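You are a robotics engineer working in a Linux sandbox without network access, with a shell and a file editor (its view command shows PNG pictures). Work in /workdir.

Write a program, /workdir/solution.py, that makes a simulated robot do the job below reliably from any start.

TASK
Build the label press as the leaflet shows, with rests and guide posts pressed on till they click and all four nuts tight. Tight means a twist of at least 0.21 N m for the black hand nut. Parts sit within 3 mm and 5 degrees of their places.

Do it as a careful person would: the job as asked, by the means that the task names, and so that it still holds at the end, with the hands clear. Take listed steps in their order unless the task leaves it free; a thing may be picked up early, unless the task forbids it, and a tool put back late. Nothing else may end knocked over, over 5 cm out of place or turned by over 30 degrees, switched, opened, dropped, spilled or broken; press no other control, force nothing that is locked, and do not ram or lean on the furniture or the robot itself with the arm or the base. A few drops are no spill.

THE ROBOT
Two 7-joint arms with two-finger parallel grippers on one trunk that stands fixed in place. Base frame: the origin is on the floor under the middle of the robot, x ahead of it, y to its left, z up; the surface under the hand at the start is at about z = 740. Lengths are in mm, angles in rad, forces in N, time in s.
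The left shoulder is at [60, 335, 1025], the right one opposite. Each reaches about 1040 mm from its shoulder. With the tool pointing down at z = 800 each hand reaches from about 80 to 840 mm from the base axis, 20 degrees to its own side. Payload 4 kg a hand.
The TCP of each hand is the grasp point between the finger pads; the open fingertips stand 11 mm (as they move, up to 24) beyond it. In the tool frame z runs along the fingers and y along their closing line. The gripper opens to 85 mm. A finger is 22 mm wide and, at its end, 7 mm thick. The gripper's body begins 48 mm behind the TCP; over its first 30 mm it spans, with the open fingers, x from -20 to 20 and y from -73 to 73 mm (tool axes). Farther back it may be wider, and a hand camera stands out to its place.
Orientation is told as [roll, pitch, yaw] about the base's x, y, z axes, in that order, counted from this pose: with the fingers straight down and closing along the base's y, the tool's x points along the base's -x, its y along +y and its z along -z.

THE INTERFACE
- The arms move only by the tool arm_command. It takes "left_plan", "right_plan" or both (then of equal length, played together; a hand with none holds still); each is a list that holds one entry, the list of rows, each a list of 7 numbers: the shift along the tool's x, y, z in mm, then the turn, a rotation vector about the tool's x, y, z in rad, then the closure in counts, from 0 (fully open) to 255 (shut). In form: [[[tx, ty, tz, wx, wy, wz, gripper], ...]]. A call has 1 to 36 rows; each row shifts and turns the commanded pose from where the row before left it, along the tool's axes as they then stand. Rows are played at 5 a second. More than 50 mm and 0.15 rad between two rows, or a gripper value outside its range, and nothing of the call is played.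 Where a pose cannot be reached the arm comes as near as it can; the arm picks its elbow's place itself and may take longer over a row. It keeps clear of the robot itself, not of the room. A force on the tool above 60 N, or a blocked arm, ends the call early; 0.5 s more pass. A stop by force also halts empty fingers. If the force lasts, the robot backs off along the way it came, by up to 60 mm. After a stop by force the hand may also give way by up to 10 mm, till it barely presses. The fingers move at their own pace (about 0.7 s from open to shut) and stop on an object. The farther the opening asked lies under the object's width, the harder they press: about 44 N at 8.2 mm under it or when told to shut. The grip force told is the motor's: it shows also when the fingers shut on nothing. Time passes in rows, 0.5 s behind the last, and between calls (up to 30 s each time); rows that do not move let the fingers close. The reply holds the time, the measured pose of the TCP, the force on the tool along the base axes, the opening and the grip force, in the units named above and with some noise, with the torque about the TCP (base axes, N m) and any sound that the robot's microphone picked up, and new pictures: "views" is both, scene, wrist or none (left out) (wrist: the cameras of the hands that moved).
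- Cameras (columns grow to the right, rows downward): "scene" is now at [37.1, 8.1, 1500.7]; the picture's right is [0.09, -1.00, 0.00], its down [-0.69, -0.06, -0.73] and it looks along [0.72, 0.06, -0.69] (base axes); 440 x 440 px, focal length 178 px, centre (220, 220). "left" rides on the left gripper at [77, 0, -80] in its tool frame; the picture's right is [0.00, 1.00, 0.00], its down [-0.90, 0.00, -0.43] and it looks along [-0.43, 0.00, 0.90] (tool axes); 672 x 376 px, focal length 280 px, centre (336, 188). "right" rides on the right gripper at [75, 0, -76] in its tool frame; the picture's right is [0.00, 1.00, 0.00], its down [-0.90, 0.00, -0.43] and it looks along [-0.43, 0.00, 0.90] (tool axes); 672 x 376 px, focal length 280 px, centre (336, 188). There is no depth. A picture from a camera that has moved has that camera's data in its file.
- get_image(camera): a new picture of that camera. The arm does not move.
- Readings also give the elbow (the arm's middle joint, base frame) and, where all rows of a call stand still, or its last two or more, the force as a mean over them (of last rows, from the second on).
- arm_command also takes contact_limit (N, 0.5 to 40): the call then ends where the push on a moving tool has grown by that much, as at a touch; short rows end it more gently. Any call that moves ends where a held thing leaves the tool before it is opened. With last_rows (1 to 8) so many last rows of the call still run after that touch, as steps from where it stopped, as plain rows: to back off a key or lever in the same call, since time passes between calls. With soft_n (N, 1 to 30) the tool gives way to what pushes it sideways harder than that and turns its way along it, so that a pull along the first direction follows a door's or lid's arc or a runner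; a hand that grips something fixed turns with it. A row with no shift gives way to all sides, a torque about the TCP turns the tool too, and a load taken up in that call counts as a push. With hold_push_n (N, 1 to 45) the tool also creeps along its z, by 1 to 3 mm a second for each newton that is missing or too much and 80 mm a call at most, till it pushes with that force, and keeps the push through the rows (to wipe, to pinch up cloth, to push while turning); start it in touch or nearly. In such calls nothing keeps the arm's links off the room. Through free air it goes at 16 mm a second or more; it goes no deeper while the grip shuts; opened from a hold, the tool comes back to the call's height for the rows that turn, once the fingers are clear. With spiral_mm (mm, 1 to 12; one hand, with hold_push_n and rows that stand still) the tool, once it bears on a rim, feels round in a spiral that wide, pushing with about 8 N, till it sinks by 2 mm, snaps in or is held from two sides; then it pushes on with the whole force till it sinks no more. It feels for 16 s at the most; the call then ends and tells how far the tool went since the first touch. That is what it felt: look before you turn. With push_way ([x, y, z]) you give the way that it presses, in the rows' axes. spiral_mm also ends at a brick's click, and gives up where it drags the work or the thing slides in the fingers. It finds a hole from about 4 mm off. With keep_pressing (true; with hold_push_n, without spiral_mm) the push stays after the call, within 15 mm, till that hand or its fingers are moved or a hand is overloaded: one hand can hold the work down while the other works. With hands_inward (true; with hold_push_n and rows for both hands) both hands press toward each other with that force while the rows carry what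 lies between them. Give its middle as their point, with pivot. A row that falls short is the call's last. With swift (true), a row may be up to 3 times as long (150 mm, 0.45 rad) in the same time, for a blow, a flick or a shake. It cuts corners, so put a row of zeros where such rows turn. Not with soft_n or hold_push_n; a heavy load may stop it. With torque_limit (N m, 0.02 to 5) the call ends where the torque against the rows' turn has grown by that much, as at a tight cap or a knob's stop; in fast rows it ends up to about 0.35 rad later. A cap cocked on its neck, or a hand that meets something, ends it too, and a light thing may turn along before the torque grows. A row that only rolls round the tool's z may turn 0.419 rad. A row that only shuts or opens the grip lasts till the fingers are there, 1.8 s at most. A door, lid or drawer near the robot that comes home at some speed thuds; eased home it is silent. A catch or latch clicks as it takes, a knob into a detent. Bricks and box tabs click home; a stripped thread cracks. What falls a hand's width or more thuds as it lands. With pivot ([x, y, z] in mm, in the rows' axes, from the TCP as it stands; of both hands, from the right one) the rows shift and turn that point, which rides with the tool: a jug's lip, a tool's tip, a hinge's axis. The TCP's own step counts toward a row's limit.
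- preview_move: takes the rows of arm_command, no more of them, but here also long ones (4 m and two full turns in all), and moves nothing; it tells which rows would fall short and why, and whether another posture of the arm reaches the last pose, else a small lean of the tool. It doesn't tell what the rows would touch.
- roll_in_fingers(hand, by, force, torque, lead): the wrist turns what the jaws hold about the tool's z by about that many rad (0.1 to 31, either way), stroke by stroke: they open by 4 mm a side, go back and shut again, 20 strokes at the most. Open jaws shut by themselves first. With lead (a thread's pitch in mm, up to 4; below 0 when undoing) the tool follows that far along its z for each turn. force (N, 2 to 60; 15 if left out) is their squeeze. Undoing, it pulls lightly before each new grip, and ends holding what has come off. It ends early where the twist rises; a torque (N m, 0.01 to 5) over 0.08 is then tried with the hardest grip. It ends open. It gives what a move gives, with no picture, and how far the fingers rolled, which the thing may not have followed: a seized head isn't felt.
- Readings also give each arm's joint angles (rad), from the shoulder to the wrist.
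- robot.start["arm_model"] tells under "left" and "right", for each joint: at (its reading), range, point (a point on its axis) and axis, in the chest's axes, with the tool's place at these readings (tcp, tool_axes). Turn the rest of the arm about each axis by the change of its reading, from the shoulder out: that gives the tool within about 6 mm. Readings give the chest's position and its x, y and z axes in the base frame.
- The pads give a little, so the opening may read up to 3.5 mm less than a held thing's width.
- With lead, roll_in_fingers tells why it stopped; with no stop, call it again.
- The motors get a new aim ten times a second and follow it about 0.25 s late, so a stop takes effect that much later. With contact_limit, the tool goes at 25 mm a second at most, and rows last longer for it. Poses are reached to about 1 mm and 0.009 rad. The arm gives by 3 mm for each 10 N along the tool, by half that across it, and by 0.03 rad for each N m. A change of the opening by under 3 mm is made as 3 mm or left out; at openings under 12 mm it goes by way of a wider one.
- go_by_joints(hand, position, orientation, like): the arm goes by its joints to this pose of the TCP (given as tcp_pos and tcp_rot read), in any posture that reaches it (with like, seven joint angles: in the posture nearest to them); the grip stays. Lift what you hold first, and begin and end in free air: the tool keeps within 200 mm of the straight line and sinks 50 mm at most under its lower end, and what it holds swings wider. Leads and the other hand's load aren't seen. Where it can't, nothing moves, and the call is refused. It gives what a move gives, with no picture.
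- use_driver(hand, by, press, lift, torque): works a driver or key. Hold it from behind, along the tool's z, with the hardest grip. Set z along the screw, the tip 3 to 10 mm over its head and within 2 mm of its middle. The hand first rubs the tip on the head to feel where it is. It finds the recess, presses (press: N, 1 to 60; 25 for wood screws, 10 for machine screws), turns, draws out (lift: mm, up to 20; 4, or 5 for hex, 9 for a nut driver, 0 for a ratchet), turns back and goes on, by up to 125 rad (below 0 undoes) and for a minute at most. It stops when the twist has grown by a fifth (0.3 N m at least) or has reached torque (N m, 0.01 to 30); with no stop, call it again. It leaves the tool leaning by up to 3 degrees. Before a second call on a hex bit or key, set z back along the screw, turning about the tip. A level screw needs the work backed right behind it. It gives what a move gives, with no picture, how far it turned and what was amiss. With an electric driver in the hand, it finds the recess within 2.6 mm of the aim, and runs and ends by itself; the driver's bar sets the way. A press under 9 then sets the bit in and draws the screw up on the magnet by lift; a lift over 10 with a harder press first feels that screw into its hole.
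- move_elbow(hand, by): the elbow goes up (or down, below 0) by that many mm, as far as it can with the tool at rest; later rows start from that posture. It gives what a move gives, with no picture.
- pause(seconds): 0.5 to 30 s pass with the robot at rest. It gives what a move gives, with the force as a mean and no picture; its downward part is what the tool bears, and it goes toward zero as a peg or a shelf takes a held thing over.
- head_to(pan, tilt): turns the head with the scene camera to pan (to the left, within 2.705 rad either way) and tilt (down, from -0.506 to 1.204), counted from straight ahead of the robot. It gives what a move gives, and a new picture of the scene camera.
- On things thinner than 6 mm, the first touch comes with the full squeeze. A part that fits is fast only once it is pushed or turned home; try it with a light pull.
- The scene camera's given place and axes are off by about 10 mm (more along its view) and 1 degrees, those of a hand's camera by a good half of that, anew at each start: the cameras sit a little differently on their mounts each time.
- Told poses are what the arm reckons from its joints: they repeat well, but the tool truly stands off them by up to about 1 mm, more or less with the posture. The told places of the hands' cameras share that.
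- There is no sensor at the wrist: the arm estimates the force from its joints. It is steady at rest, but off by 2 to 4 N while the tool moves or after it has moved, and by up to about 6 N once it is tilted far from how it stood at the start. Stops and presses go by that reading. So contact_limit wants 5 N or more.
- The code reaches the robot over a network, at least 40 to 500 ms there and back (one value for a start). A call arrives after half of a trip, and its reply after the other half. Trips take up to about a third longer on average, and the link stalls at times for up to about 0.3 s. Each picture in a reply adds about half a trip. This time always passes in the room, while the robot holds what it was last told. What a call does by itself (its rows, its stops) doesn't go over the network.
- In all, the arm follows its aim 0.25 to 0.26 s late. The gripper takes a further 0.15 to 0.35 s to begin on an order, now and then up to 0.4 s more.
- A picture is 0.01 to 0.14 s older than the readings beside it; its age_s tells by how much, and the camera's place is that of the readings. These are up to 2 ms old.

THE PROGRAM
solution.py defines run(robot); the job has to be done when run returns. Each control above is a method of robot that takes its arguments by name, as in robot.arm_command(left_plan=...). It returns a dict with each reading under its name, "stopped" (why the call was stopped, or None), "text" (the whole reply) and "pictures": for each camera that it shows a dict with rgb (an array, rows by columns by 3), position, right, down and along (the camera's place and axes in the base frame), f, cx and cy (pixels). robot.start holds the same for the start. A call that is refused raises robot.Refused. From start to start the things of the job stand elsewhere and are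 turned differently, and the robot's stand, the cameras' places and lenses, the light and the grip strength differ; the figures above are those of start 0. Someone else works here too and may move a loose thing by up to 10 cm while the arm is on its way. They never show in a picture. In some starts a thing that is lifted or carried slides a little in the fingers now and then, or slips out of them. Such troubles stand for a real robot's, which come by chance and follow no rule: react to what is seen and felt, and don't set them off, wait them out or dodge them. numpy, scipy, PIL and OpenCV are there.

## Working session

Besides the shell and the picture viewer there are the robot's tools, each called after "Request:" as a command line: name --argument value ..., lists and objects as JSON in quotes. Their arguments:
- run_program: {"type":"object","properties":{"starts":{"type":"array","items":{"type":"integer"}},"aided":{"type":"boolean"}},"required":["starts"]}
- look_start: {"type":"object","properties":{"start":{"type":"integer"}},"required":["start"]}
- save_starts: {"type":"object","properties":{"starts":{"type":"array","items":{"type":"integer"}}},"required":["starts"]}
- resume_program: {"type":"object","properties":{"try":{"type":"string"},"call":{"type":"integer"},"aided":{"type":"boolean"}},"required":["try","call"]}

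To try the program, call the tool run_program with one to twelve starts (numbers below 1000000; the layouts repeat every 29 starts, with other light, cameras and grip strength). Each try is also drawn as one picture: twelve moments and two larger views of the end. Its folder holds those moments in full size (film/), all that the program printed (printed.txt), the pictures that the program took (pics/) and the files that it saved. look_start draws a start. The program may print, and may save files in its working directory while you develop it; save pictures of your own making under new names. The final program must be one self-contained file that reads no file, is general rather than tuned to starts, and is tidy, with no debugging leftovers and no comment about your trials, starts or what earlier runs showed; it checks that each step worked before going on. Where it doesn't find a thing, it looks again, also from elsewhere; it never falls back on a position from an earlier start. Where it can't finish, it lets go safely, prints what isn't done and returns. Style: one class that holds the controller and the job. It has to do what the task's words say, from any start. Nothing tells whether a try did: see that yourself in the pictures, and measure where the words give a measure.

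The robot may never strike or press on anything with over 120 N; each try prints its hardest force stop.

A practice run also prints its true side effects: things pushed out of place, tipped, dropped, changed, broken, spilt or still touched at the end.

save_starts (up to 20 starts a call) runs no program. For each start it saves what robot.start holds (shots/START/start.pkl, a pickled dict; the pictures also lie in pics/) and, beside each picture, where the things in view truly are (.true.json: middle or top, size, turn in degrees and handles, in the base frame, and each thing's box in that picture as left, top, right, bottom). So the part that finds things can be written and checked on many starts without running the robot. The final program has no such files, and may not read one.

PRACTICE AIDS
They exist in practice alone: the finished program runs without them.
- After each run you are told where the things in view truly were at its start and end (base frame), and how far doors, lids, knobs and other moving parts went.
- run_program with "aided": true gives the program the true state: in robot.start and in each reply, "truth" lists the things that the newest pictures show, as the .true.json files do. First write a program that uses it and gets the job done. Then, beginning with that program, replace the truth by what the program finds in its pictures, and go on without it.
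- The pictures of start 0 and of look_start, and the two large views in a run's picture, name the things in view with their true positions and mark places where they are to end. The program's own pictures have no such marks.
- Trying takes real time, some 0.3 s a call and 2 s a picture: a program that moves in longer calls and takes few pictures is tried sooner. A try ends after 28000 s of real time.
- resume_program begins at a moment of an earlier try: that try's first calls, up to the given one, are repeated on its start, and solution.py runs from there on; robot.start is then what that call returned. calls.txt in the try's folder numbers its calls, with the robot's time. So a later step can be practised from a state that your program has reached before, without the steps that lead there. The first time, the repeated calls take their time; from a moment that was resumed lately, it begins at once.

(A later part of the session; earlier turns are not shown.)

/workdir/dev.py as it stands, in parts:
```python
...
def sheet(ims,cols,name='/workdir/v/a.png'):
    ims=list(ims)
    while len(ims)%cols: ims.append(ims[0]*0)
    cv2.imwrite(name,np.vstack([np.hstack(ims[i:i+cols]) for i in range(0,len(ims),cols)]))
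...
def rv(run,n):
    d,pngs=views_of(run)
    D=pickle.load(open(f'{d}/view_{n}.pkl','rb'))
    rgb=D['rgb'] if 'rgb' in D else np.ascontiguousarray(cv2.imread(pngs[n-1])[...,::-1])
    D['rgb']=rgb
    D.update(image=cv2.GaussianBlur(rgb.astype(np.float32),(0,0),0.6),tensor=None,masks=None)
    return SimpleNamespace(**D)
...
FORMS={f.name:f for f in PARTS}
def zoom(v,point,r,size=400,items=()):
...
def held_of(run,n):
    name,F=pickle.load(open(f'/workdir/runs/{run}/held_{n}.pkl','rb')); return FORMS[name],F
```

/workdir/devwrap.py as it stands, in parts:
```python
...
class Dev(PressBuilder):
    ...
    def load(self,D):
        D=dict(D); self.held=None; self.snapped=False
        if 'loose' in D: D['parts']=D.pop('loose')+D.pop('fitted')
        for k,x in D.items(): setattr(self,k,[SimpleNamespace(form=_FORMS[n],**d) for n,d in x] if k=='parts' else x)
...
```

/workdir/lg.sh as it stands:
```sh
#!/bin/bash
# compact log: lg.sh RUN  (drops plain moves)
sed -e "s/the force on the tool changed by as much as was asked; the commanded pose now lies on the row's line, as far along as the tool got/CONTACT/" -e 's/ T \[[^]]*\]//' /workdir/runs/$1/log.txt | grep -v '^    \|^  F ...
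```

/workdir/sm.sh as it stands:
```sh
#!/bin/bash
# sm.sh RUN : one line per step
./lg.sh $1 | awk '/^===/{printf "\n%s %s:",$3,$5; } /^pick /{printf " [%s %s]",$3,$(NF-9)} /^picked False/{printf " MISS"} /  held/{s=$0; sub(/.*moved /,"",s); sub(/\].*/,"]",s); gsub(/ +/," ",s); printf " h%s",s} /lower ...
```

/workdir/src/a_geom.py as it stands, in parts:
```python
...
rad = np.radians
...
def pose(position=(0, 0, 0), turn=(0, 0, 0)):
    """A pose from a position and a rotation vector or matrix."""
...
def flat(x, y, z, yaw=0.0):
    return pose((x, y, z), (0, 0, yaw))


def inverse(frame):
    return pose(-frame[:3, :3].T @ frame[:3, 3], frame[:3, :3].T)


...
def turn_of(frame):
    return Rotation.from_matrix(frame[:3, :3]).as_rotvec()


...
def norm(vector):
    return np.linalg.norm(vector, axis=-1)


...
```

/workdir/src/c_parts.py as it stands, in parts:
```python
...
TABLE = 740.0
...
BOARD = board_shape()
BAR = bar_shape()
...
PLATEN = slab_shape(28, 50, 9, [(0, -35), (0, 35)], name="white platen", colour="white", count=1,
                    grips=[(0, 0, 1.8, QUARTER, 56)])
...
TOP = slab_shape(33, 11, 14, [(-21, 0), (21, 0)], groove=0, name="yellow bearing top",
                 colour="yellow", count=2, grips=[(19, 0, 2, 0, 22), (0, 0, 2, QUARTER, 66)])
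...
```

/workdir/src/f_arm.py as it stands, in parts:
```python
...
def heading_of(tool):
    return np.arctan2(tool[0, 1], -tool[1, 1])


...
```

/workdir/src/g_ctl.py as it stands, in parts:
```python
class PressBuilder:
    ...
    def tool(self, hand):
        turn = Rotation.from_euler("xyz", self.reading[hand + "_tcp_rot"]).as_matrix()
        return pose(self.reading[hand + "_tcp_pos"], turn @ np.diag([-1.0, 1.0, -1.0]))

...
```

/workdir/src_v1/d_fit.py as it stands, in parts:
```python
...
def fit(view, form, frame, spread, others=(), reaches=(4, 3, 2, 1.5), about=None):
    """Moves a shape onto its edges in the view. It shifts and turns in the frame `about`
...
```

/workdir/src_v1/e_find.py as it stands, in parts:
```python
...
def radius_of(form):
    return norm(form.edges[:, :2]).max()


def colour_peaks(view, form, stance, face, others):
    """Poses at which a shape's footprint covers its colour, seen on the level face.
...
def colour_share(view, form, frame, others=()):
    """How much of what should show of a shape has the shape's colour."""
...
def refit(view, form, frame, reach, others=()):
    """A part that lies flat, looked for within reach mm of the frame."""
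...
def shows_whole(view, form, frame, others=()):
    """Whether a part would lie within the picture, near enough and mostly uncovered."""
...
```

View /workdir/runs/016_start1/film.png

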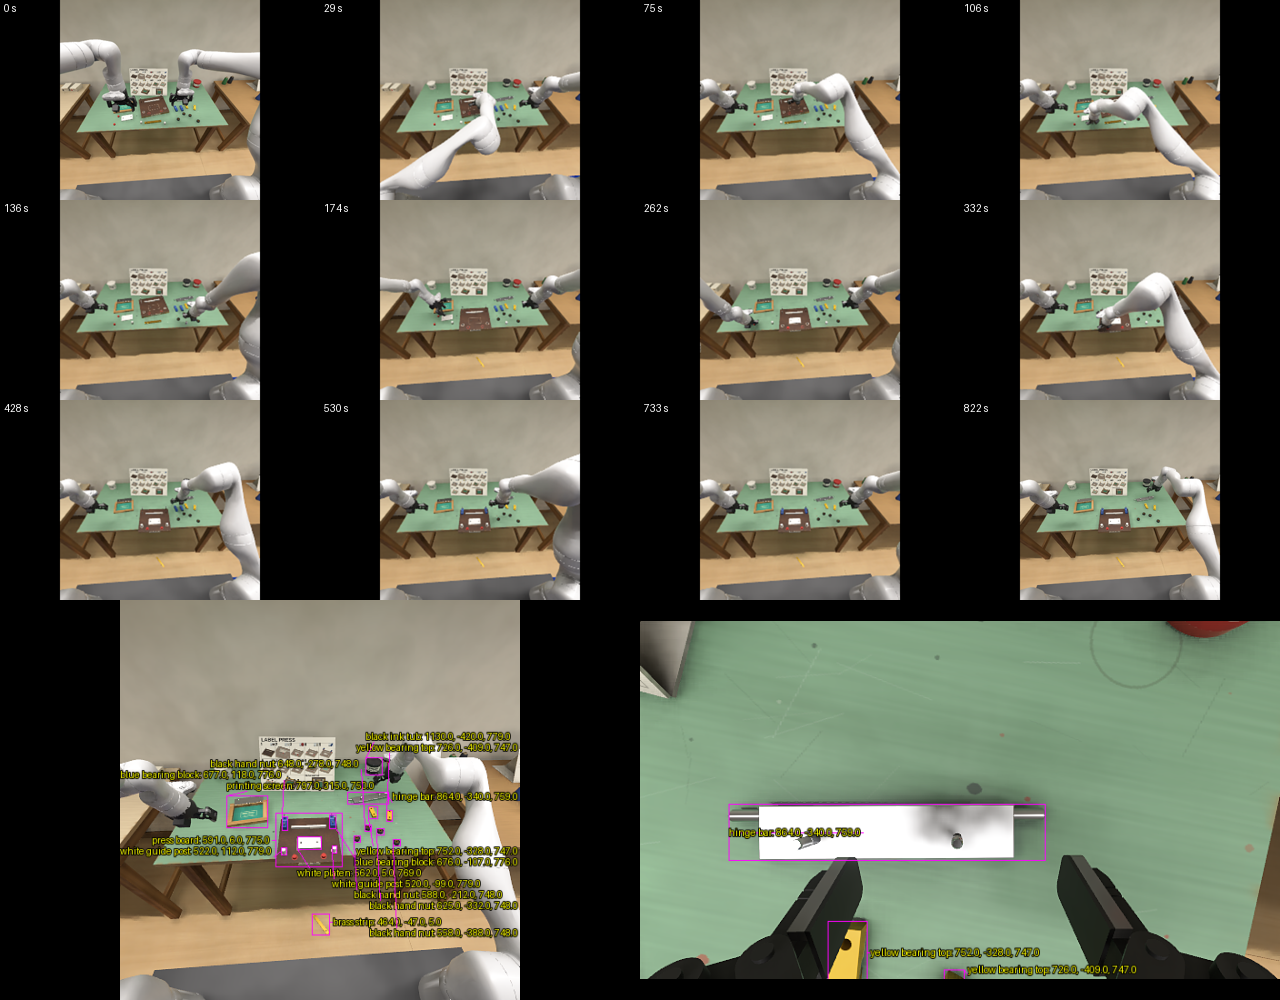

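```bash
cd /workdir && ./lg.sh 016_start1 | grep -E 'take_in|view|===|thud' | head -42 | cut -c1-260 | grep -B1 -E 'take_in|thud'; for s in 2 3 4 6 7 9 10 12 14; do echo "#### $s"; ./sm.sh 016_start$s | cut -c1-300 | tail -n +4; done
```

```text
  #14 view 6 left
  take_in platen:None->[636.0, 257.0] nut:None->[588.0, -212.0] post:None->[570.0, 123.0] post:None->[549.0, -84.0] rest:None->[656.0, 340.0]
  #16 view 7 left
  take_in rest:None->[569.0, 357.0]
  #18 view 8 left
  take_in screen:None->[780.0, 314.0]
--
  #31 view 14 right
  take_in block:None->[722.0, -272.0] block:None->[719.0, -213.0] nut:None->[625.0, -333.0] nut:None->[648.0, -279.0]
  #33 view 15 right
  take_in top:None->[752.0, -329.0] top:None->[726.0, -410.0] nut:None->[558.0, -388.0]
  #35 view 16 right
  take_in bar:None->[864.0, -340.0]
--
  #63 view 22 right
  #67 162.9 l 27 [527.9 110.  795.3] hd -30 err [0.1 1.1 0.3] [-0.1  0.  -0.1] F [3.6, -2.0, -1.0] op 9.9/33.7 heard: thud
  #67 162.9 r 27 [ 530.9 -106.4  795.9] hd 15 err [3.3 0.3 1. ] [ 0.1 -0.6 -0.1] F [5.0, 0.6, -0.2] op 9.9/34.1 heard: thud
#### 2
2 after: [guide right] h[-0. 0.58 -0.51] L-0.43 [strip right] h[-0.59 0.7 -0.22] L-0.73 [guide left] h[ 0.43 0.93 -0.11] L-0.11
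3 platen: [platen left] h[ 0.16 -0.13 -0.57] h[-0.19 0.1 0.4 ] L0.75 C0.92 [0.64 0.15 0.31] B<606.4 1.1
4 rubber: [rubber left] h[ 0.13 1. -0.13] L0.62 <snap > F-1.98 C0.82 [-1.61 0.38 -0.09] B<605.2 1.5
5 rubber: [rubber left] h[-1.61 1.4 -0.06] L1.01 <snap > F-1.99 C0.84 [-1.48 1.26 0.05] B<603.5 2.0
6 guide: [guide right] h[-0.02 1.48 -0.3 ] L1.82 <snap > F-4.88 C0.98 [-0.38 -0.22 -0.8 ] B<599.8 0.6
7 guide: [guide left] h[-0.56 1.23 0.02] h[ 0.34 0.28 -0.18] L12.65 <snap > F-1.05 C0.88 [-0.68 0.59 -0.74] B<601.9 1.0
8 bearing: [bearing right] h[-0.31 0.39 -0.87] L0.21 C0.96 [-0.89 0.33 -0.9 ] B<599.5 2.2
9 bearing: [bearing right] h[-0.01 0.25 -0.97] L0.28 C0.97 [-0.22 -0.54 -0.77] B<600.7 2.3
10 bar: [bar right] h[-0.12 0.8 -2.59] L-0.11 C0.95 [-0.8 1.4 -1.42] B<600.7 2.1
11 bearing: [bearing right] h[ 0.38 1.71 -0.37] h[-0.32 -0.24 -0.55] L5.65 F-0.35 C0.79 [ 1.09 -0.15 0.28] B<598.5 1.7
12 bearing: [bearing right] h[-0.14 1.11 -0.84] L-0.74 C0.92 [ 0.52 0.57 -0.64] B<600.4 1.7
13 hand: [hand right] h[ 0.11 1.27 -0.49] L2.32 R15.36F R15.18F R7.33T R9.11T R4.68T R9.88F FAILED
#### 3
2 after: [strip left] h[ 0.26 0.02 -0.08] L9.71 [guide right] h[ 0.06 0.42 -0.39] L-0.39
3 platen: [platen right] h[ 1.7 1.38 -1.29] h[-1.68 -0.85 -2.65] L2.01 F1.71 C0.95 [-0.55 -0.78 -0.22] B<603.7 18.7
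4 rubber: [rubber left] h[ 0.06 0.24 -0.03] L1.40 <snap > F-2.50 C0.84 [-1.4 0.41 0.06] B<602.2 19.2
5 rubber: [rubber left] h[ 0.14 1.17 -0.15] L1.46 <snap > F-2.14 C0.77 [-1.01 -0.27 0.11] B<601.9 20.1
6 guide: [guide right] h[-0.39 -0.23 -0.04] L2.16 <snap > F-4.54 C0.97 [-0.42 -0.36 -0.79] B<601.2 17.8
7 guide: [guide left] h[ 0.02 -0.34 0.16] L1.90 <snap > F-5.00 C0.89 [-0.63 0.73 -0.64] B<597.8 18.1
8 bearing: [bearing right] MISS [bearing right] MISS [bearing right] h[ 0.36 0.92 -1.18] h[ 0.21 -0.14 -0.79] L1.10 C0.98 [-0.48 -0.22 -1.16] B<598.7 18.1
9 bearing: [bearing right] h[-0.05 0.36 -0.27] L0.82 C0.97 [ 0.77 -0.57 -1.08] B<599.1 18.2
10 bar: [bar right] h[ 1.39 -0.06 -1.75] h[-0.17 0.02 -1.11] L1.31 C0.92 [-0.45 -1.07 -2.3 ] B<599.2 18.0
11 bearing: [bearing right] h[ 0.37 1.25 -0.25] L0.06 C0.92 [ 0.35 0.53 -0.36] B<598.2 17.9
12 bearing: [bearing right] h[ 0.41 1.37 -0.35] L-0.50 C0.90 [ 0.25 -0.34 -0.35] B<598.4 17.8
13 hand: [hand right] h[-0.24 1.11 -0.05] L1.70 R15.36F R15.18F R7.78T R2.62T R4.00T R3.12T FAILED
#### 4
2 after: [guide left] h[-0.34 -0.2 -0.43] L-0.26 [strip left] h[-0.66 0.05 -0.17] L-1.20
3 platen: [platen right] h[-0.31 0.73 -0.12] h[-0.22 -0.05 -0.38] L0.40 C0.91 [ 0.62 0.35 -0. ] B<605.4 -0.8
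4 rubber: [rubber left] h[-0.02 0.8 -0.21] L1.69 <snap > F-0.51 C0.94 [-1.12 -0.51 0.08] B<602.2 -0.7
5 rubber: [rubber left] h[-0.62 -1.17 -0.31] <snap> L-1.21 F-4.21 C0.85 [-0.88 -0.22 -0.17] B<600.0 -0.2
6 guide: [guide right] h[-0.43 -0.28 -0.19] h[-0.19 0.18 -0.02] L12.06 <snap > F-1.74 C0.99 [-0.6 0.33 0.17] B<600.7 -2.6
7 guide: [guide left] h[-0.08 -1. -0.44] h[-0.17 -0.3 0.04] L12.24 <snap > F-2.86 C0.97 [-0.42 0.59 -0.69] B<594.5 -1.6
8 bearing: [bearing right] h[-0.24 0.21 -0.56] h[ 0.13 0.05 -0.33] L0.44 C1.00 [ 0.86 -0.62 0.26] B<597.6 -1.7
9 bearing: [bearing right] h[ 0.57 0.04 -0.78] L0.65 C1.00 [-0.22 -0.23 0.28] B<597.4 -1.9
10 bar: [bar right] h[-1.06 -0.83 -0.64] L-0.53 C0.96 [-0.8 0.46 -1.06] B<598.2 -1.7
11 bearing: [bearing right] h[-0.04 -0.28 -0.44] L-0.61 C0.75 [ 0.99 0.36 -0.12] B<596.6 -3.1
12 bearing: [bearing right] h[-1.4 1.09 -0.81] L-0.38 C0.92 [ 0.36 -0.04 -0.97] B<597.5 -1.6
13 hand: [hand right] h[-0.39 -0.51 -0.51] L0.70 R15.36F R15.18F R7.33T R2.63T R0.51T C0.91 [ 0. 0.12 -1.3 ] B<597.6 -1.8
14 hand: [hand right] h[-0.02 -1.08 -0.04] L0.09 [hand left] h[ 0.26 -0.03 -0.52] h[-0.99 0.15 -0.17] L3.65 R15.36F R15.18F R7.33T R0.37T C0.88 [-0.09 0.92 -0.17] B<595.7 -2.0
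15 screen: [screen left] h[-0.47 -0.64 -0.55] L-0.17 C0.98 [-0.24 0.09 -0.08] B<596.0 -1.7
16 strip: [strip left] h[-0.72 -0.98 0.07] L1.14 C0.99 [-0.36 -1.56 0.2 ] B<595.5 -1.8
17 hand: [hand right] h[-0.48 -1.07 -0.15] L4.26 R15.36F R15.18F R7.50T R0.04T C0.93 [-0.73 0.03 -0.83] B<598.1 -1.1
18 hand: [hand right] FAILED
#### 6
2 after: [strip right] h[ 0.26 0.04 -0.61] L-0.74 [guide right] MISS [guide right] MISS [guide right] h[-0.23 0.37 -0.17] L-0.18
3 platen: [platen right] h[ 0.24 -0.46 -0.28] h[ 0.25 0.01 -0.12] L0.65 C0.94 [ 0.37 -0.58 0.13] B<605.2 9.8
4 rubber: [rubber left] FAILED
#### 7
2 after: [strip left] h[-0.17 1.28 -0.53] L-0.71 [guide right] MISS [guide right] MISS
3 platen: [platen right] h[ 0. -0.04 -0.03] L0.85 C0.98 [ 0.2 -0.32 0.22] B<605.1 0.7
4 rubber: [rubber left] h[ 0.29 0.35 -0.09] L0.74 F0.54 h[ 0.13 0.34 -0.05] L0.78 F0.18 h[-0.54 -0.55 -0.02] L-0.21 F-0.61 h[ 0.08 0.19 -0.05] L-0.64 F-1.94 FAILED
#### 9
2 after: [guide left] h[-0.03 -1.57 -0.39] L-0.51 [strip right] h[ 0.55 -0.48 -0.22] L-0.03
3 platen: [platen right] h[ 0.15 0.23 -0.84] h[-0.29 -0.3 0.2 ] L0.80 C0.91 [ 0.23 -0.15 0.1 ] B<606.1 -0.7
4 rubber: [rubber left] h[ 0.2 -0.14 -0.22] L1.39 <snap > F-1.21 C0.89 [-1.02 -0.53 0.04] B<602.5 0.6
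5 rubber: [rubber left] h[ 0.87 -1.02 -0.18] L0.91 <snap > F-3.09 C0.85 [-0.78 -0.56 -0.14] B<601.3 0.4
6 guide: [guide right] h[-0.23 -0.75 -0.48] L2.62 <snap > F-3.58 C0.98 [-0.49 0.4 0.23] B<601.3 0.5
7 guide: [guide left] h[ 0.26 0.48 -0.05] L2.28 F-0.22 h[-0.72 -0.15 0.23] h[-0.14 -0.16 0.2 ] L5.62 <snap > F-5.18 C0.96 [-0.58 0.57 -1. ] B<595.2 2.9
8 bearing: [bearing right] h[ 0.16 -0.88 -0.51] L1.18 C0.99 [0.4 0.17 0.07] B<595.0 3.4
9 bearing: [bearing right] h[ 0.56 -1.53 -0.82] L1.31 C1.00 [-0.1 -0.1 -1.01] B<595.8 2.6
10 bar: [bar right] h[-0.27 -1.41 -1.73] h[-0.36 -0.82 -1.6 ] L-0.05 C0.97 [-1.25 0.36 -1.55] B<596.2 2.9
11 bearing: [bearing right] FAILED
#### 10
2 after: [guide left] h[0.73 0.68 0.29] L0.18 [strip left] h[ 0.99 0.47 -0.2 ] L0.11
3 platen: [platen left] FAILED
#### 12
2 after: [strip right] h[-0.37 1.33 -0.83] L-1.39
3 platen: [platen left] h[ 0.48 -0.13 -0.32] h[-0.27 -0.11 0.23] L0.49 C0.92 [0.57 0.01 0.19] B<605.6 10.4
4 rubber: [rubber left] h[ 0.15 -0.46 -0.05] L1.34 <snap > F-2.66 C0.69 [-1.05 0.01 -0.35] B<605.1 11.1
5 rubber: [rubber left] h[ 0.15 -0.72 -0.06] L0.40 <snap > F-1.70 C0.95 [-0.76 -0.59 -0.14] B<603.1 10.9
6 guide: [guide right] h[-0.08 -0.3 -0.17] L2.49 <snap > F-0.31 C0.93 [-0.36 0.62 0.53] B<600.9 7.4
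7 guide: [guide left] h[ 0.29 -0.58 0.03] L12.50 <snap > F-1.40 C0.96 [-0.65 0.48 -0.66] B<597.9 8.7
8 bearing: [bearing right] h[ 0.33 0.4 -0.69] L1.05 C0.97 [-0.65 0.4 0.66] B<597.2 8.5
9 bearing: [bearing right] h[ 0.23 0.51 -0.75] L1.07 C0.95 [-0.56 -0.64 -0.22] B<596.8 8.4
10 bar: [bar right] h[-0.57 0.74 -1.76] L2.53 F-0.87 C0.97 [-2.65 -0.74 -2.07] B<594.5 7.8
11 bearing: [bearing right] FAILED
#### 14
2 after: [strip left] h[ 0.64 -0.83 -0.39] L-0.06 [guide left] MISS [guide left] MISS
3 platen: [platen right] h[-0.29 0.13 -0.05] h[ 0.39 0.28 -0.21] L0.69 C1.00 [ 0.06 0.08 -0.34] B<604.9 -0.1
4 rubber: [rubber left] h[ 0.44 0.47 -0.09] L1.80 <snap > F-1.80 C0.82 [-1.55 0.65 -0.06] B<604.4 1.7
5 rubber: [rubber left] h[-0.38 0.59 -0.03] L0.99 <snap > F-3.61 C0.88 [-1.48 1.21 -0.3 ] B<602.9 1.8
6 guide: [guide left] h[0.21 0.48 0.03] L2.20 F-0.10 h[-1.69 -0.32 0.11] h[ 0.17 -0.14 0.08] L3.99 <snap > F-4.91 C0.94 [-0.63 0.26 -0.48] B<600.2 8.2
7 guide: [guide left] h[-0.74 0.39 0.16] L1.73 <snap > F-4.37 C0.94 [-0.61 0.41 -0.86] B<600.2 8.6
8 bearing: [bearing right] h[ 0.53 0.44 -0.2 ] L0.04 C0.99 [ 0.7 0. -1.85] B<599.2 7.7
9 bearing: [bearing right] h[-0.02 0.66 -1.04] L0.67 C0.96 [ 0.05 0.32 -1.52] B<599.4 7.5
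10 bar: [bar right] h[-0.4 -0.22 -1.84] L1.65 C0.95 [-0.73 0.98 -1.08] B<599.6 7.7
11 bearing: [bearing right] h[ 0.24 0.19 -0.36] L1.38 C0.81 [ 1.49 -1.32 0.45] B<597.8 6.9
12 bearing: [bearing right] h[-0.29 0.07 -0.62] L-0.51 C0.98 [ 2.14 -1.1 2.65] B<596.9 9.1 FAILED
```

```bash
cd /workdir && cat > tr.py <<'EOF'
from dev import *
def truth(start):
    out=[]
    for f in glob.glob(f'/workdir/shots/{start%29}/pics/*.true.json'):
        d=json.load(open(f)); d=d if isinstance(d,list) else d['things']
        for t in d:
            if t['name'] in FORMS and not any(n==t['name'] and norm(np.array(t['centre'][:2])-c)<3 for n,c,_ in out):
                F=flat(*t['centre'][:2],TABLE,rad(t['yaw']+90))
                if 'screen' in t['name']: F=F@pose((-17,0,0))
                out.append((t['name'],np.array(t['centre'][:2]),F))
    return [(FORMS[n],F) for n,_,F in out]
def nviews(run): return sorted(int(p.split('_')[-1][:-4]) for p in glob.glob(f'/workdir/runs/{run}/view_*.pkl'))
EOF
cat > m15.py <<'EOF'
from tr import *
import sys
ims=[]
for s in (1,2,3,4,5,6,7,9,10,11,12,14):
    run=f'016_start{s}'; T=truth(s); row=[]
    for n in (6,7,8,14,15,16):
        v=rv(run,n)
        for f,F in T:
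            oth=[(BOARD,v.board)]+[(g,G) for g,G in T if G is not F]
            if not shows_whole(v,f,F,oth): continue
            G,sh,_=refit(v,f,F,5,oth); cs=colour_share(v,f,G,oth)
            pk=colour_peaks(v,f,pose((0,0,TABLE)),TABLE+f.face,[(BOARD,v.board)])
            d=min([norm((p-F)[:2,3]) for p in pk],default=99)
            if sh<0.8 or cs<0.25 or d>6+0.15*radius_of(f):
                row.append(f'v{n} {f.name.split()[-1]} sh{sh:.2f} c{cs:.2f} d{d:.0f}')
                im=zoom(v,F[:3,3],max(22,1.3*radius_of(f)),220,[(f,G)]); cv2.putText(im,f's{s}',(5,35),0,0.5,(0,255,255),1); ims.append(im)
    print(s,len(T),row,flush=True)
sheet(ims[:30],6)
EOF
python3 m15.py
```

```text
1 15 ['v6 strip sh1.00 c0.13 d273', 'v6 nut sh0.97 c0.40 d10', 'v14 strip sh1.00 c0.02 d386']
2 15 ['v6 strip sh0.99 c0.32 d310', 'v14 strip sh0.98 c0.27 d331']
3 14 ['v6 nut sh0.89 c0.37 d442']
4 15 ['v6 strip sh1.00 c0.31 d274', 'v6 nut sh0.92 c0.40 d478', 'v6 nut sh0.97 c0.42 d524', 'v14 strip sh1.00 c0.01 d355', 'v14 post sh0.76 c0.57 d2']
5 15 ['v6 strip sh1.00 c0.11 d275', 'v6 post sh0.79 c0.44 d0', 'v6 nut sh0.94 c0.37 d456', 'v14 strip sh1.00 c0.01 d364', 'v15 nut sh0.95 c0.24 d1']
6 15 ['v6 strip sh1.00 c0.52 d322', 'v6 nut sh0.92 c0.38 d98', 'v6 nut sh0.97 c0.40 d57']
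7 15 ['v6 nut sh0.97 c0.39 d9', 'v6 nut sh0.88 c0.38 d10', 'v7 post sh0.76 c0.47 d1', 'v15 post sh0.78 c0.68 d2']
9 15 ['v6 strip sh0.99 c0.26 d347', 'v6 nut sh0.96 c0.40 d96', 'v7 rest sh0.73 c0.32 d2', 'v14 strip sh0.97 c0.28 d367', 'v14 nut sh0.95 c0.39 d10']
10 15 ['v6 strip sh0.98 c0.20 d263', 'v6 nut sh0.95 c0.36 d9', 'v14 strip sh0.99 c0.03 d377', 'v14 post sh0.76 c0.51 d2', 'v14 nut sh0.91 c0.24 d2', 'v15 post sh0.80 c0.44 d3']
11 15 ['v6 strip sh0.99 c0.27 d355']
12 15 ['v6 nut sh0.95 c0.42 d81']
14 15 ['v6 strip sh0.99 c0.43 d324', 'v6 nut sh0.93 c0.40 d45']
```

View /workdir/v/a.png

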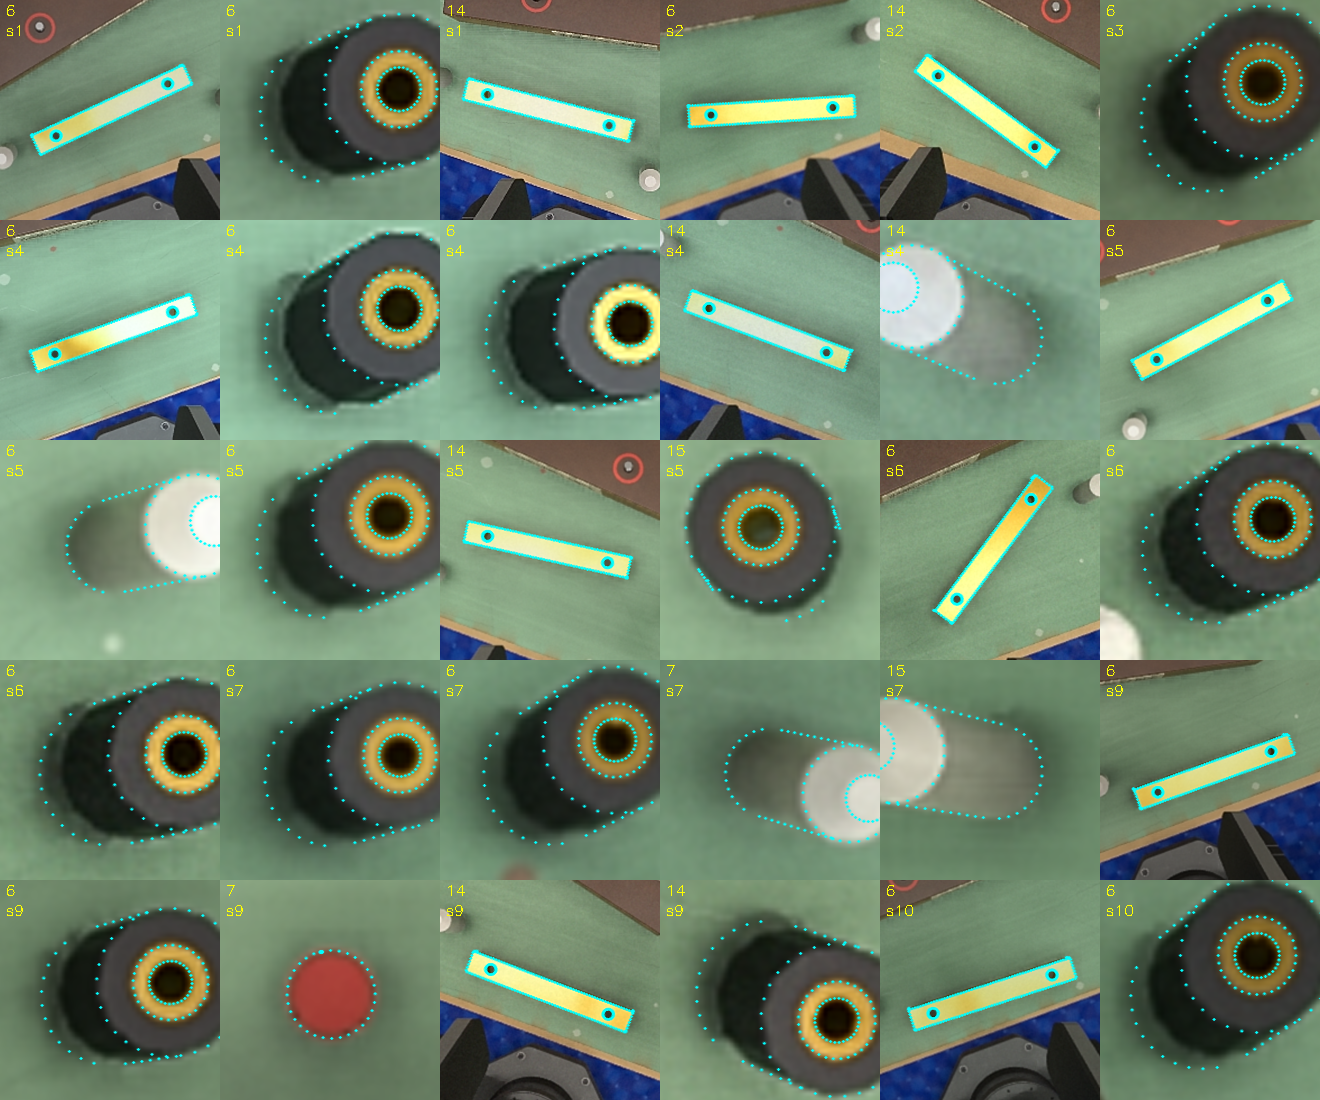

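```bash
cd /workdir && for s in 4 9 10 12; do echo "#### $s"; ./lg.sh 016_start$s | tail -n 7 | head -5 | cut -c1-420; done; echo '#### 6';  ./lg.sh 016_start6 | tail -n 7 | cut -c1-220;  echo '#### 7';  ./lg.sh 016_start7 | tail -n 36 | grep -v 'view\|share' | cut -c1-330;
```

```text
#### 4
  #337 1226.4 r 12 [ 581.2 -403.4  769. ] hd 0 err [-0.5  0.2 -0.6] [-0.2  0.   0.2] F [-2.4, 1.0, 2.3] op 45.2/0.0 
  #338 1227.6 r 1 [ 581.2 -403.4  769.1] hd 0 err [-0.5  0.2 -0.5] [-0.2  0.   0.2] F [-2.3, 1.1, 2.8] op 29.9/30.4 
picked True
  #339 1233.2 r 27 [662.7 197.1 783.1] hd 45 err [-3.8  0.4 -1. ] [0.1 0.1 0. ] F [-2.1, 1.1, 0.5] op 20.0/0.1 stopped in row 26 (right hand): the held thing left the tool; the commanded pose is now the measured one
FAILED step 18 black hand nut RuntimeError('the black hand nut was lost on the way')
#### 9
  #199 444.2 r 11 [ 715.2 -367.1  763. ] hd -50 err [-0.4 -0.   0.6] [-0.  -0.1  0.3] F [-0.4, -0.1, 3.3] op 82.3/0.0 
  #200 445.3 r 1 [ 715.2 -366.8  763.1] hd -50 err [-0.4  0.3  0.7] [-0.  -0.1  0.3] F [-0.3, -0.3, 3.5] op 65.9/18.8 
picked True
  #201 449.0 r 30 [ 703.  -169.6  854.4] hd 7 err [  16.5 -278.3    7.9] [ -0.1  -0.4 -80.3] F [0.7, -0.2, 1.9] op 56.5/0.0 stopped in row 14 (right hand): the held thing left the tool; the commanded pose is now the measured one
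FAILED step 11 yellow bearing top RuntimeError('the yellow bearing top was lost on the way')
#### 10
  #75 178.1 l 12 [573.6 236.6 765.2] hd -76 err [-0.1 -1.2  0.5] [ 0.2 -0.1  0.4] F [-0.2, 1.2, 1.2] op 72.5/0.0 
  #76 179.6 l 1 [573.6 236.9 765.5] hd -76 err [-0.1 -0.9  0.8] [ 0.2 -0.1  0.4] F [-1.2, 1.0, 1.8] op 55.9/21.3 
picked True
  #77 181.6 l 16 [573.2 178.  820.4] hd -79 err [  1.5 176.3  10.8] [-0.2  0.2 10.3] F [0.8, 1.8, 1.7] op 46.3/0.0 stopped in row 7 (left hand): the held thing left the tool; the commanded pose is now the measured one
FAILED step 3 white platen RuntimeError('the white platen was lost on the way')
#### 12
  #178 403.6 r 12 [ 772.2 -321.7  768.7] hd 12 err [-0.  0. -0.] [-0.1 -0.4  0.3] F [0.3, 0.7, -0.5] op 37.4/0.1 
  #179 404.8 r 1 [ 772.4 -321.6  769.9] hd 12 err [0.2 0.1 1.2] [-0.1 -0.5  0.4] F [1.3, -1.5, 0.4] op 22.0/31.4 
picked True
  #180 406.2 r 22 [ 772.2 -321.5  859.8] hd 12 err [  76.6 -440.1    6.5] [ 0. -0. 12.] F [0.7, 1.4, -1.3] op 12.2/0.0 stopped in row 5 (right hand): the held thing left the tool; the commanded pose is now the measured one
FAILED step 11 yellow bearing top RuntimeError('the yellow bearing top was lost on the way')
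#### 6
  #100 206.9 l 1 [534.5 342.9 770. ] hd -0 err [ 0.5 -0.6  0.8] [-0.3  0.2 -0. ] F [-0.1, 0.0, -1.6] op 16.4/20.1 
picked True
  #101 210.8 l 17 [506.4  69.5 815.2] hd -29 err [ 0.7 -0.7  1.2] [-0.3  0.2  0.1] F [-1.9, 0.8, -0.7] op 16.4/19.8 
  #102 view 30 left
FAILED step 4 red rubber rest RuntimeError('the red rubber rest is not in the fingers as it should be')
RuntimeError: the red rubber rest is not in the fingers as it should be

#### 7
  #94 213.4 l 5 [504.7  62.3 796.3] hd -30 err [0.  0.1 2. ] [-0.3 -0.5 -0.4] F [4.6, -5.3, 6.6] op 18.0/19.3 the left tool went since the first touch: [-0.5, 0.2, -0.1]
felt 0.54
  #95 214.8 l 4 [502.2  65.7 809.1] hd -29 err [-2.5  3.5 -5.2] [0.5 0.4 0.5] F [0.0, -1.4, 1.3] op 18.0/18.8 
  held <506.7 64.4 778.7 | 0.3 0.6 -29.4> moved [ 0.13  0.34 -0.05] [ 0.  0. -0.]
  board <602.9 2.1 765.5 | -0.2 -0.1 0.2>
  #97 215.9 l 2 [503.1  63.5 805.1] hd -29 err [ 0.1  0.1 -0. ] [-0.  -0.1  0. ] F [0.4, -1.4, 2.0] op 18.0/19.1 
  #98 218.3 l 9 [503.6  63.9 796.4] hd -29 err [0.6 0.5 2.3] [ 0.  -0.3  0.1] F [1.4, 0.3, 6.9] op 18.0/18.6 
  lowered: left 0.78 off [0.57 0.5 ]
  #99 235.3 l 5 [502.3  63.7 795.8] hd -31 err [-0.7  0.3  1.7] [-0.7 -0.5 -1.5] F [9.0, -6.9, 7.3] op 17.6/17.7 the left tool went since the first touch: [-0.9, 0.1, -0.5]
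felt 0.18
  #100 236.7 l 4 [498.1  68.2 808.2] hd -29 err [-4.9  4.8 -5.9] [0.7 0.4 0.4] F [0.5, -1.2, 0.5] op 17.6/18.3 
  held <501.8 66.8 777.7 | 0.4 0.7 -28.9> moved [-0.54 -0.55 -0.02] [ 0. -0.  0.]
  board <598.2 4.9 764.3 | -0.0 -0.4 0.2>
  #102 237.9 l 2 [500.1  66.1 804.5] hd -29 err [ 1.  -0.2  0.9] [-0.2 -0.1  0.1] F [0.2, 0.1, 0.1] op 17.6/18.3 
  #103 240.5 l 10 [498.9  66.5 793.9] hd -29 err [-0.2  0.2  1.3] [-0.2 -0.   0. ] F [-0.2, -1.5, 7.3] op 17.6/18.6 
  lowered: left -0.21 off [-0.15  0.15]
  #104 257.5 l 5 [495.6  68.7 793.5] hd -29 err [-3.5  2.4  0.9] [-0.5 -0.5 -0.4] F [7.9, -3.5, 7.0] op 17.3/18.7 the left tool went since the first touch: [-3.3, 2.1, -0.4]
felt -0.61
  #105 258.9 l 4 [494.4  69.5 807.8] hd -30 err [-4.7  3.2 -4.8] [ 0.8  0.8 -1.1] F [-0.5, 0.5, 0.1] op 17.3/18.5 
  held <498.1 68.2 777.3 | 0.3 1.1 -30.0> moved [ 0.08  0.19 -0.05] [ 0.  0. -0.]
  board <593.0 7.2 764.6 | 0.0 -0.4 -0.0>
  #107 260.1 l 2 [493.1  69.5 803.5] hd -30 err [-0.8  0.5 -0.4] [-0.2  0.   0. ] F [0.2, 0.4, 0.7] op 17.3/18.7 
  #108 262.4 l 9 [494.4  69.1 793.8] hd -30 err [0.5 0.1 0.9] [ 0.2 -0.1 -0.1] F [-0.6, -0.2, 4.8] op 17.3/18.6 
  lowered: left -0.64 off [0.45 0.12]
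  #109 272.0 l 5 [496.7  77.2 792.5] hd -30 err [ 2.8  8.2 -0.4] [-0.1  0.1 -0.2] F [-6.3, -0.5, 13.0] op 17.3/18.5 the left tool went since the first touch: [2.6, 8.2, -0.7]
felt -1.94
  #110 273.4 l 4 [497.   69.6 809.2] hd -30 err [ 3.1  0.6 -3.7] [ 0.4  0.1 -0.1] F [0.5, -0.6, 1.5] op 17.3/17.9 
FAILED step 4 red rubber rest RuntimeError('the red rubber rest would not go on')
RuntimeError: the red rubber rest would not go on
```

```bash
cd /workdir && for s in 2 3; do echo "#### $s"; grep roll_in runs/016_start$s/log.txt | cut -c1-300; done; ./lg.sh 016_start3 | grep -E 'take_in' | cut -c1-250; ./lg.sh 016_start6 | grep -E 'take_in|^pick' | cut -c1-250 | tail -n +6;  ./lg.sh 016_start14 | grep -E 'take_in|^pick' | cut -c1-250 | tail -n +6 | head -14
```

```text
#### 2
  #236 550.6 r roll_in_fingers [ 706.3 -112.2  831.1] hd -146 err [ 0.3 -0.2 -2.7] [  -0.3    0.7 -160.1] F [-0.8, -1.4, 2.3] T [0.28, -0.16, -0.21] op 44.4/0.1 fingers rolled: 15.359 strokes: 6
  #239 618.0 r roll_in_fingers [ 705.8 -112.3  825.9] hd -136 err [-0.5 -0.1 -4.1] [  -0.5   -0.5 -150.3] F [-1.7, -1.5, 1.7] T [0.4, -0.39, -0.06] op 44.4/0.0 fingers rolled: 15.184 strokes: 6
  #242 665.6 r roll_in_fingers [ 706.  -111.8  828.7] hd -8 err [ 0.2  0.5 -1.3] [  0.   -0.6 -22.5] F [-0.6, -1.2, 1.5] T [0.35, -0.15, -0.16] op 44.4/0.2 fingers rolled: 7.33 strokes: 5 stopped: the twist at the wrist rose to the torque asked for
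  #245 753.3 r roll_in_fingers [ 705.6 -112.4  830. ] hd -24 err [-0.4 -0.6  0. ] [  0.4   0.1 -38.4] F [-2.0, -3.1, 0.4] T [0.55, -0.56, -0.13] op 45.1/0.1 fingers rolled: 9.111 strokes: 10 stopped: the twist at the wrist rose to the torque asked for
  #248 788.4 r roll_in_fingers [ 705.  -111.5  829.6] hd -77 err [-0.6  0.9 -0.4] [  0.1  -0.3 -91.5] F [-1.2, -2.2, 2.3] T [0.38, -0.24, -0.1] op 44.4/0.0 fingers rolled: 4.677 strokes: 4 stopped: the twist at the wrist rose to the torque asked for
  #251 868.6 r roll_in_fingers [ 705.1 -112.5  829. ] hd -17 err [ 0.1 -1.  -1. ] [ -0.1   0.3 -30.7] F [-1.2, -1.7, -0.3] T [0.22, -0.25, -0.15] op 44.4/0.0 fingers rolled: 9.879 strokes: 9
#### 3
  #236 587.8 r roll_in_fingers [702.4 -95.8 831.3] hd -147 err [-1.8  0.3  0.2] [   0.8   -0.4 -160.1] F [0.6, 0.8, 0.1] T [-0.08, 0.07, 0.07] op 43.9/0.2 fingers rolled: 15.359 strokes: 6
  #239 654.4 r roll_in_fingers [703.4 -96.2 830.2] hd -136 err [ 1.  -0.4 -0.9] [   0.6    0.3 -149.7] F [0.5, 0.8, 1.6] T [-0.17, 0.12, 0.17] op 44.9/0.0 fingers rolled: 15.184 strokes: 6
  #242 701.0 r roll_in_fingers [703.  -96.  829.3] hd -16 err [-0.4  0.2 -1.8] [ -0.5   0.1 -29.2] F [0.7, -0.7, 2.8] T [0.16, 0.14, 0.08] op 44.4/0.0 fingers rolled: 7.784 strokes: 5 stopped: the twist at the wrist rose to the torque asked for
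  #245 738.9 r roll_in_fingers [703.5 -96.6 830.5] hd 27 err [ 0.5 -0.6 -0.6] [ 0.2 -0.2 14. ] F [0.2, -0.3, 1.9] T [0.1, 0.08, 0.17] op 43.9/0.0 fingers rolled: 2.618 strokes: 5 stopped: the twist at the wrist rose to the torque asked for
  #248 783.3 r roll_in_fingers [703.7 -96.9 831.3] hd -50 err [ 0.2 -0.3  0.2] [  0.1   0.3 -63.6] F [-0.1, 0.2, 2.3] T [0.07, 0.0, 0.26] op 44.4/0.0 fingers rolled: 3.997 strokes: 6 stopped: the twist at the wrist rose to the torque asked for
  #251 823.1 r roll_in_fingers [703.9 -96.5 829.7] hd 7 err [ 0.2  0.4 -1.4] [-0.   0.3 -6.8] F [0.1, 0.0, 1.9] T [-0.04, -0.04, -0.11] op 43.7/0.1 fingers rolled: 3.124 strokes: 5 stopped: the twist at the wrist rose to the torque asked for
  take_in strip:None->[551.0, -21.0] post:None->[553.0, 112.0] post:None->[542.0, -162.0]
  take_in platen:None->[567.0, 248.0] rest:None->[632.0, 361.0] rest:None->[542.0, 373.0]
  take_in screen:None->[765.0, 327.0]
  take_in block:None->[750.0, -277.0] block:None->[755.0, -205.0] top:None->[716.0, -328.0] nut:None->[647.0, -246.0] nut:None->[664.0, -157.0]
  take_in top:None->[734.0, -394.0] nut:None->[754.0, -457.0]
  take_in bar:None->[894.0, -303.0]
  take_in strip:[545.0, -300.0]->[538.0, -300.0] nut:None->[582.0, -245.0]
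  take_in block:[751.0, -276.0]->[815.0, -288.0]
  take_in bar:None->[834.0, -302.0]
pick brass strip <605.4 -39.8 740.0 | 0.0 -0.0 33.6> right cost 11.81 w 19 35 hd -56 lean 25
picked True
pick white guide post <624.6 -136.5 740.0 | -0.0 0.0 -0.0> right cost 1.24 w 19 35 hd 15 lean 25
picked False
pick white guide post <625.1 -137.0 740.0 | 0.0 0.0 -0.0> right cost 1.24 w 19 35 hd 15 lean 25
  take_in post:[625.0, -137.0]->[657.0, -92.0]
picked False
pick white guide post <656.6 -91.9 740.0 | 0.0 -0.0 0.0> right cost 1.44 w 19 35 hd 15 lean 25
picked True
pick white platen <565.8 238.8 740.0 | -0.0 0.0 -0.2> right cost 8.49 w 56 72 hd 90 lean 25
picked True
pick red rubber rest <539.4 343.6 740.0 | 0.0 0.0 0.0> left cost 0.70 w 18 34 hd 0 lean 25
picked True
  take_in bar:None->[856.0, -335.0] top:None->[757.0, -314.0]
pick brass strip <552.8 -9.6 739.9 | -0.0 -0.0 10.5> left cost 9.90 w 19 35 hd -79 lean 25
picked True
pick white guide post <551.2 129.6 740.0 | -0.0 -0.0 0.0> left cost 1.29 w 19 35 hd -30 lean 25
picked False
pick white guide post <552.1 131.2 740.0 | -0.0 0.0 -0.0> left cost 1.30 w 19 35 hd -15 lean 25
  take_in post:[552.0, 131.0]->None
picked False
pick white platen <612.7 230.6 739.9 | 0.0 0.0 171.7> right cost 8.21 w 56 72 hd 82 lean 25
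  take_in post:None->[541.0, 208.0]
picked True
pick red rubber rest <635.7 325.1 739.9 | -0.0 0.0 0.0> left cost 0.76 w 18 34 hd 0 lean 25
picked True
pick red rubber rest <639.0 411.9 740.0 | -0.0 -0.0 0.0> left cost 1.26 w 18 34 hd 15 lean 25
```

```bash
cd /workdir && cat > m16.py <<'EOF'
from tr import *
ims=[]
v=rv('016_start6',30); f,F=held_of('016_start6',30)
G,sh,_=fit(v,f,F,(2,2,.7,.002,.002,0),(),(6,4,3,2,1.5)); print('rest',sh,(G-F)[:3,3]); ims+= [zoom(v,F[:3,3],70,330),zoom(v,F[:3,3],70,330,[(f,G)])]
n=nviews('016_start1')[-1]; v=rv('016_start1',n); F=[F for a,F in v.world if 'bar' in a][0]; oth=[(FORMS[a],G) for a,G in v.world if 'bar' not in a]
G,sh,_=refit(v,BAR,F,7,oth); print('bar',sh,shows_whole(v,BAR,G,oth),colour_share(v,BAR,G,oth)); ims+=[zoom(v,F[:3,3],190,330,[(BAR,G)])]
n=nviews('016_start14')[-1]; v=rv('016_start14',n); F=v.board@pose((85,-112,20)); ims+=[zoom(v,F[:3,3]+(0,0,14),90,330,[(TOP,F)])]
for run in ('016_start1','016_start3'):
    hs=sorted(int(p.split('_')[-1][:-4]) for p in glob.glob(f'runs/{run}/held_*.pkl'))
    for n in [n for n in hs if held_of(run,n)[0] is PLATEN][:2]:
        v=rv(run,n); f,F=held_of(run,n); ims.append(zoom(v,F[:3,3]+(0,0,9),170,330,[(f,F)]))
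        G,sh,_=fit(v,f,F,(4,4,4,.1,.1,.1),(),(8,6,4,3,2,1.5,1.5)); D=inverse(F)@G; print(run,n,sh,D[:3,3],np.degrees(turn_of(D)))
sheet(ims,4)
EOF
python3 m16.py
```

```text
rest 0.589108910891089 [ 0.1   0.49 -0.14]
bar 0.7239583333333334 True 0.8485
016_start1 24 0.9674935842600515 [-0.74 -0.32 -5.29] [-1.68 -0.18  0.12]
016_start1 25 0.96265172735761 [ 0.12  0.16 -2.23] [-0.37 -0.45  0.24]
016_start3 24 0.9795427196149222 [-0.45  0.02 -5.36] [-1.76 -0.63 -0.27]
016_start3 25 0.9952662721893497 [ 1.06 -1.86 -3.66] [-1.1  -0.67 -0.16]
```

View /workdir/v/a.png

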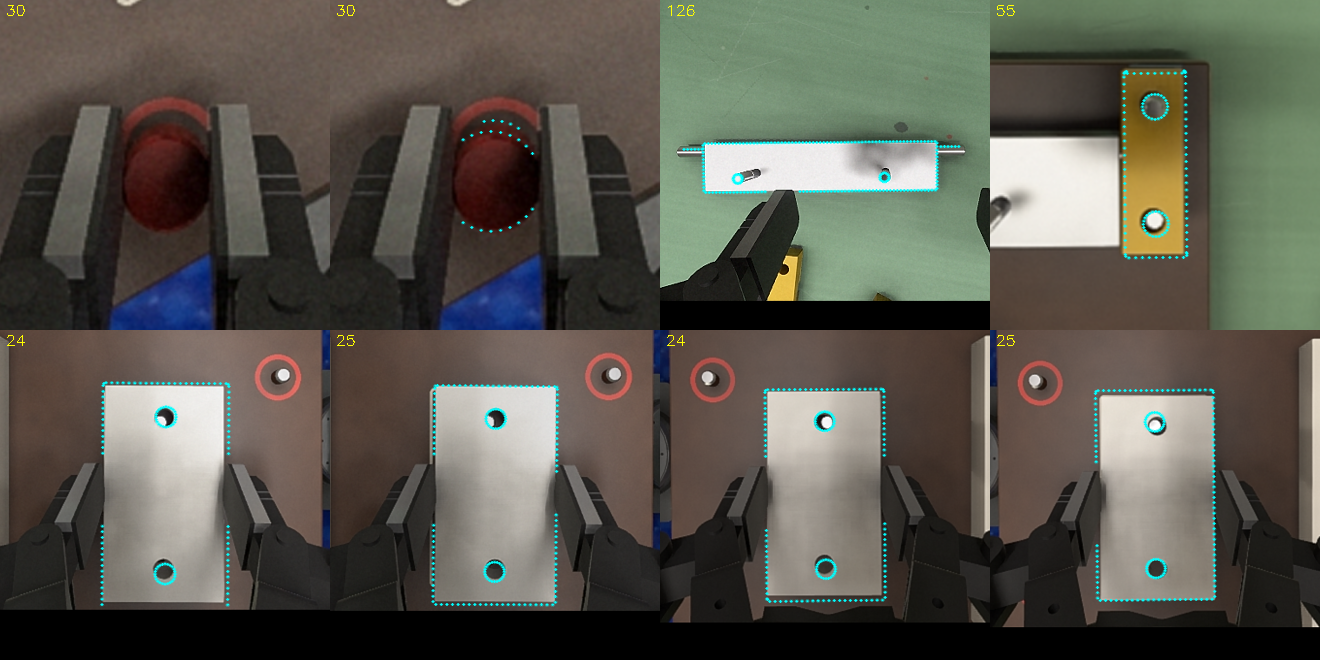

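```bash
cd /workdir && cat > m17.py <<'EOF'
from tr import *
import re
for s in (1,2,3,4,5,6,7,9,10,11,12,14):
    run=f'016_start{s}'; hs=sorted(int(p.split('_')[-1][:-4]) for p in glob.glob(f'runs/{run}/held_*.pkl'))
    g=[float(x) for x in re.findall(r'op [\d.]+/([\d.]+)',open(f'runs/{run}/log.txt').read())]; g=[x for x in g if x>5]
    row=[]
    for n in hs:
        if n-1 in hs: continue
        v=rv(run,n); f,F=held_of(run,n)
        about=flat(*F[:3,3],heading_of(v.tool)) if 'heading_of' in globals() else flat(*F[:3,3],np.arctan2(v.tool[0,1],-v.tool[1,1]))
        size=radius_of(f)
        G,sh,_=fit(v,f,F,(3,3,4,.002*size/10,.002*size/10,.0006*size),(),(8,6,4,3,2,1.5,1.5),about); D=inverse(about)@G@inverse(F)@about
        t=np.degrees(turn_of(D))
        row.append(f"{f.name.split()[-1][:4]}{D[2,3]:+.1f}"+(f"({t[0]:.0f},{t[1]:.0f})" if norm(t[:2])>1.5 else '')+(f"s{sh:.2f}" if sh<.75 else ''))
    print(s,'grip %.0f'%np.median(g),' '.join(row),flush=True)
EOF
python3 m17.py
```

```text
1 grip 28 post-0.6 post-0.9 plat-5.2 rest-1.2 rest-1.6 post-0.3 post-0.1 bloc-0.9 bloc-1.5
2 grip 20 post-1.6 stri-0.8s0.71 post-0.3 plat-0.3 rest-2.1 rest-0.8 post-0.9 post+0.0 bloc-1.6 bloc-1.5 bar-2.3 top-2.0 top-1.5 nut-1.7
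3 grip 24 stri-0.8 post-1.3 plat-5.0 rest-0.9 rest-1.8 post-0.1 post+0.4 bloc-3.2 bloc-0.4 bar-2.6(0,2) top-0.5 top-0.8 nut-0.1
4 grip 29 post-1.0 stri-2.8 plat-0.1 rest-3.3 rest-1.5 post-0.4 post-0.9 bloc-1.3 bloc-1.2 bar-1.0(0,-2) top-0.6 top-1.2 nut-1.2 nut-2.1 nut-1.5 scre+0.2 stri+0.4 nut-0.5
5 grip 33 post-0.1 stri-1.9 post+0.2 plat-1.0 rest-2.1 rest-1.6 post-0.5 post+0.6 bloc-1.8 bloc-1.7 bar-1.6 top-0.8 top-1.6 nut-1.4 nut+0.1 nut-0.1 scre-0.4 stri-1.0 nut-1.0 nut-0.6 nut-0.3
6 grip 26 stri-0.7 post-0.5 plat-0.3 rest+3.7s0.66
7 grip 19 stri-0.6 plat-0.0 rest-1.5
9 grip 18 post-1.1 stri-4.2 plat-0.9 rest-2.2 rest-1.6 post-1.0 post-0.2 bloc-1.1 bloc-2.4 bar-3.6
10 grip 21 post+0.7 stri-2.3
11 grip 32 stri-1.5s0.74 post-1.1 post-0.6 plat-0.2 rest-0.7 rest-1.5 post-1.3 post-0.2 bloc-0.9 bloc-1.7 bar-1.8 top-2.5 top-1.5 nut-1.6 nut-1.6 nut-1.2 scre-1.3 stri-0.7 nut-1.4 nut-0.7 nut-1.3
12 grip 31 stri-1.1 plat+0.7 rest-1.9 rest-0.8 post-0.5 post+0.1 bloc-2.2 bloc-1.4 bar-2.4
14 grip 23 stri-0.5 plat-0.0 rest-1.3 rest-1.6 post+0.1 post+0.6 bloc-0.3s0.74 bloc-1.3 bar-2.1 top-0.8 top-1.4
```

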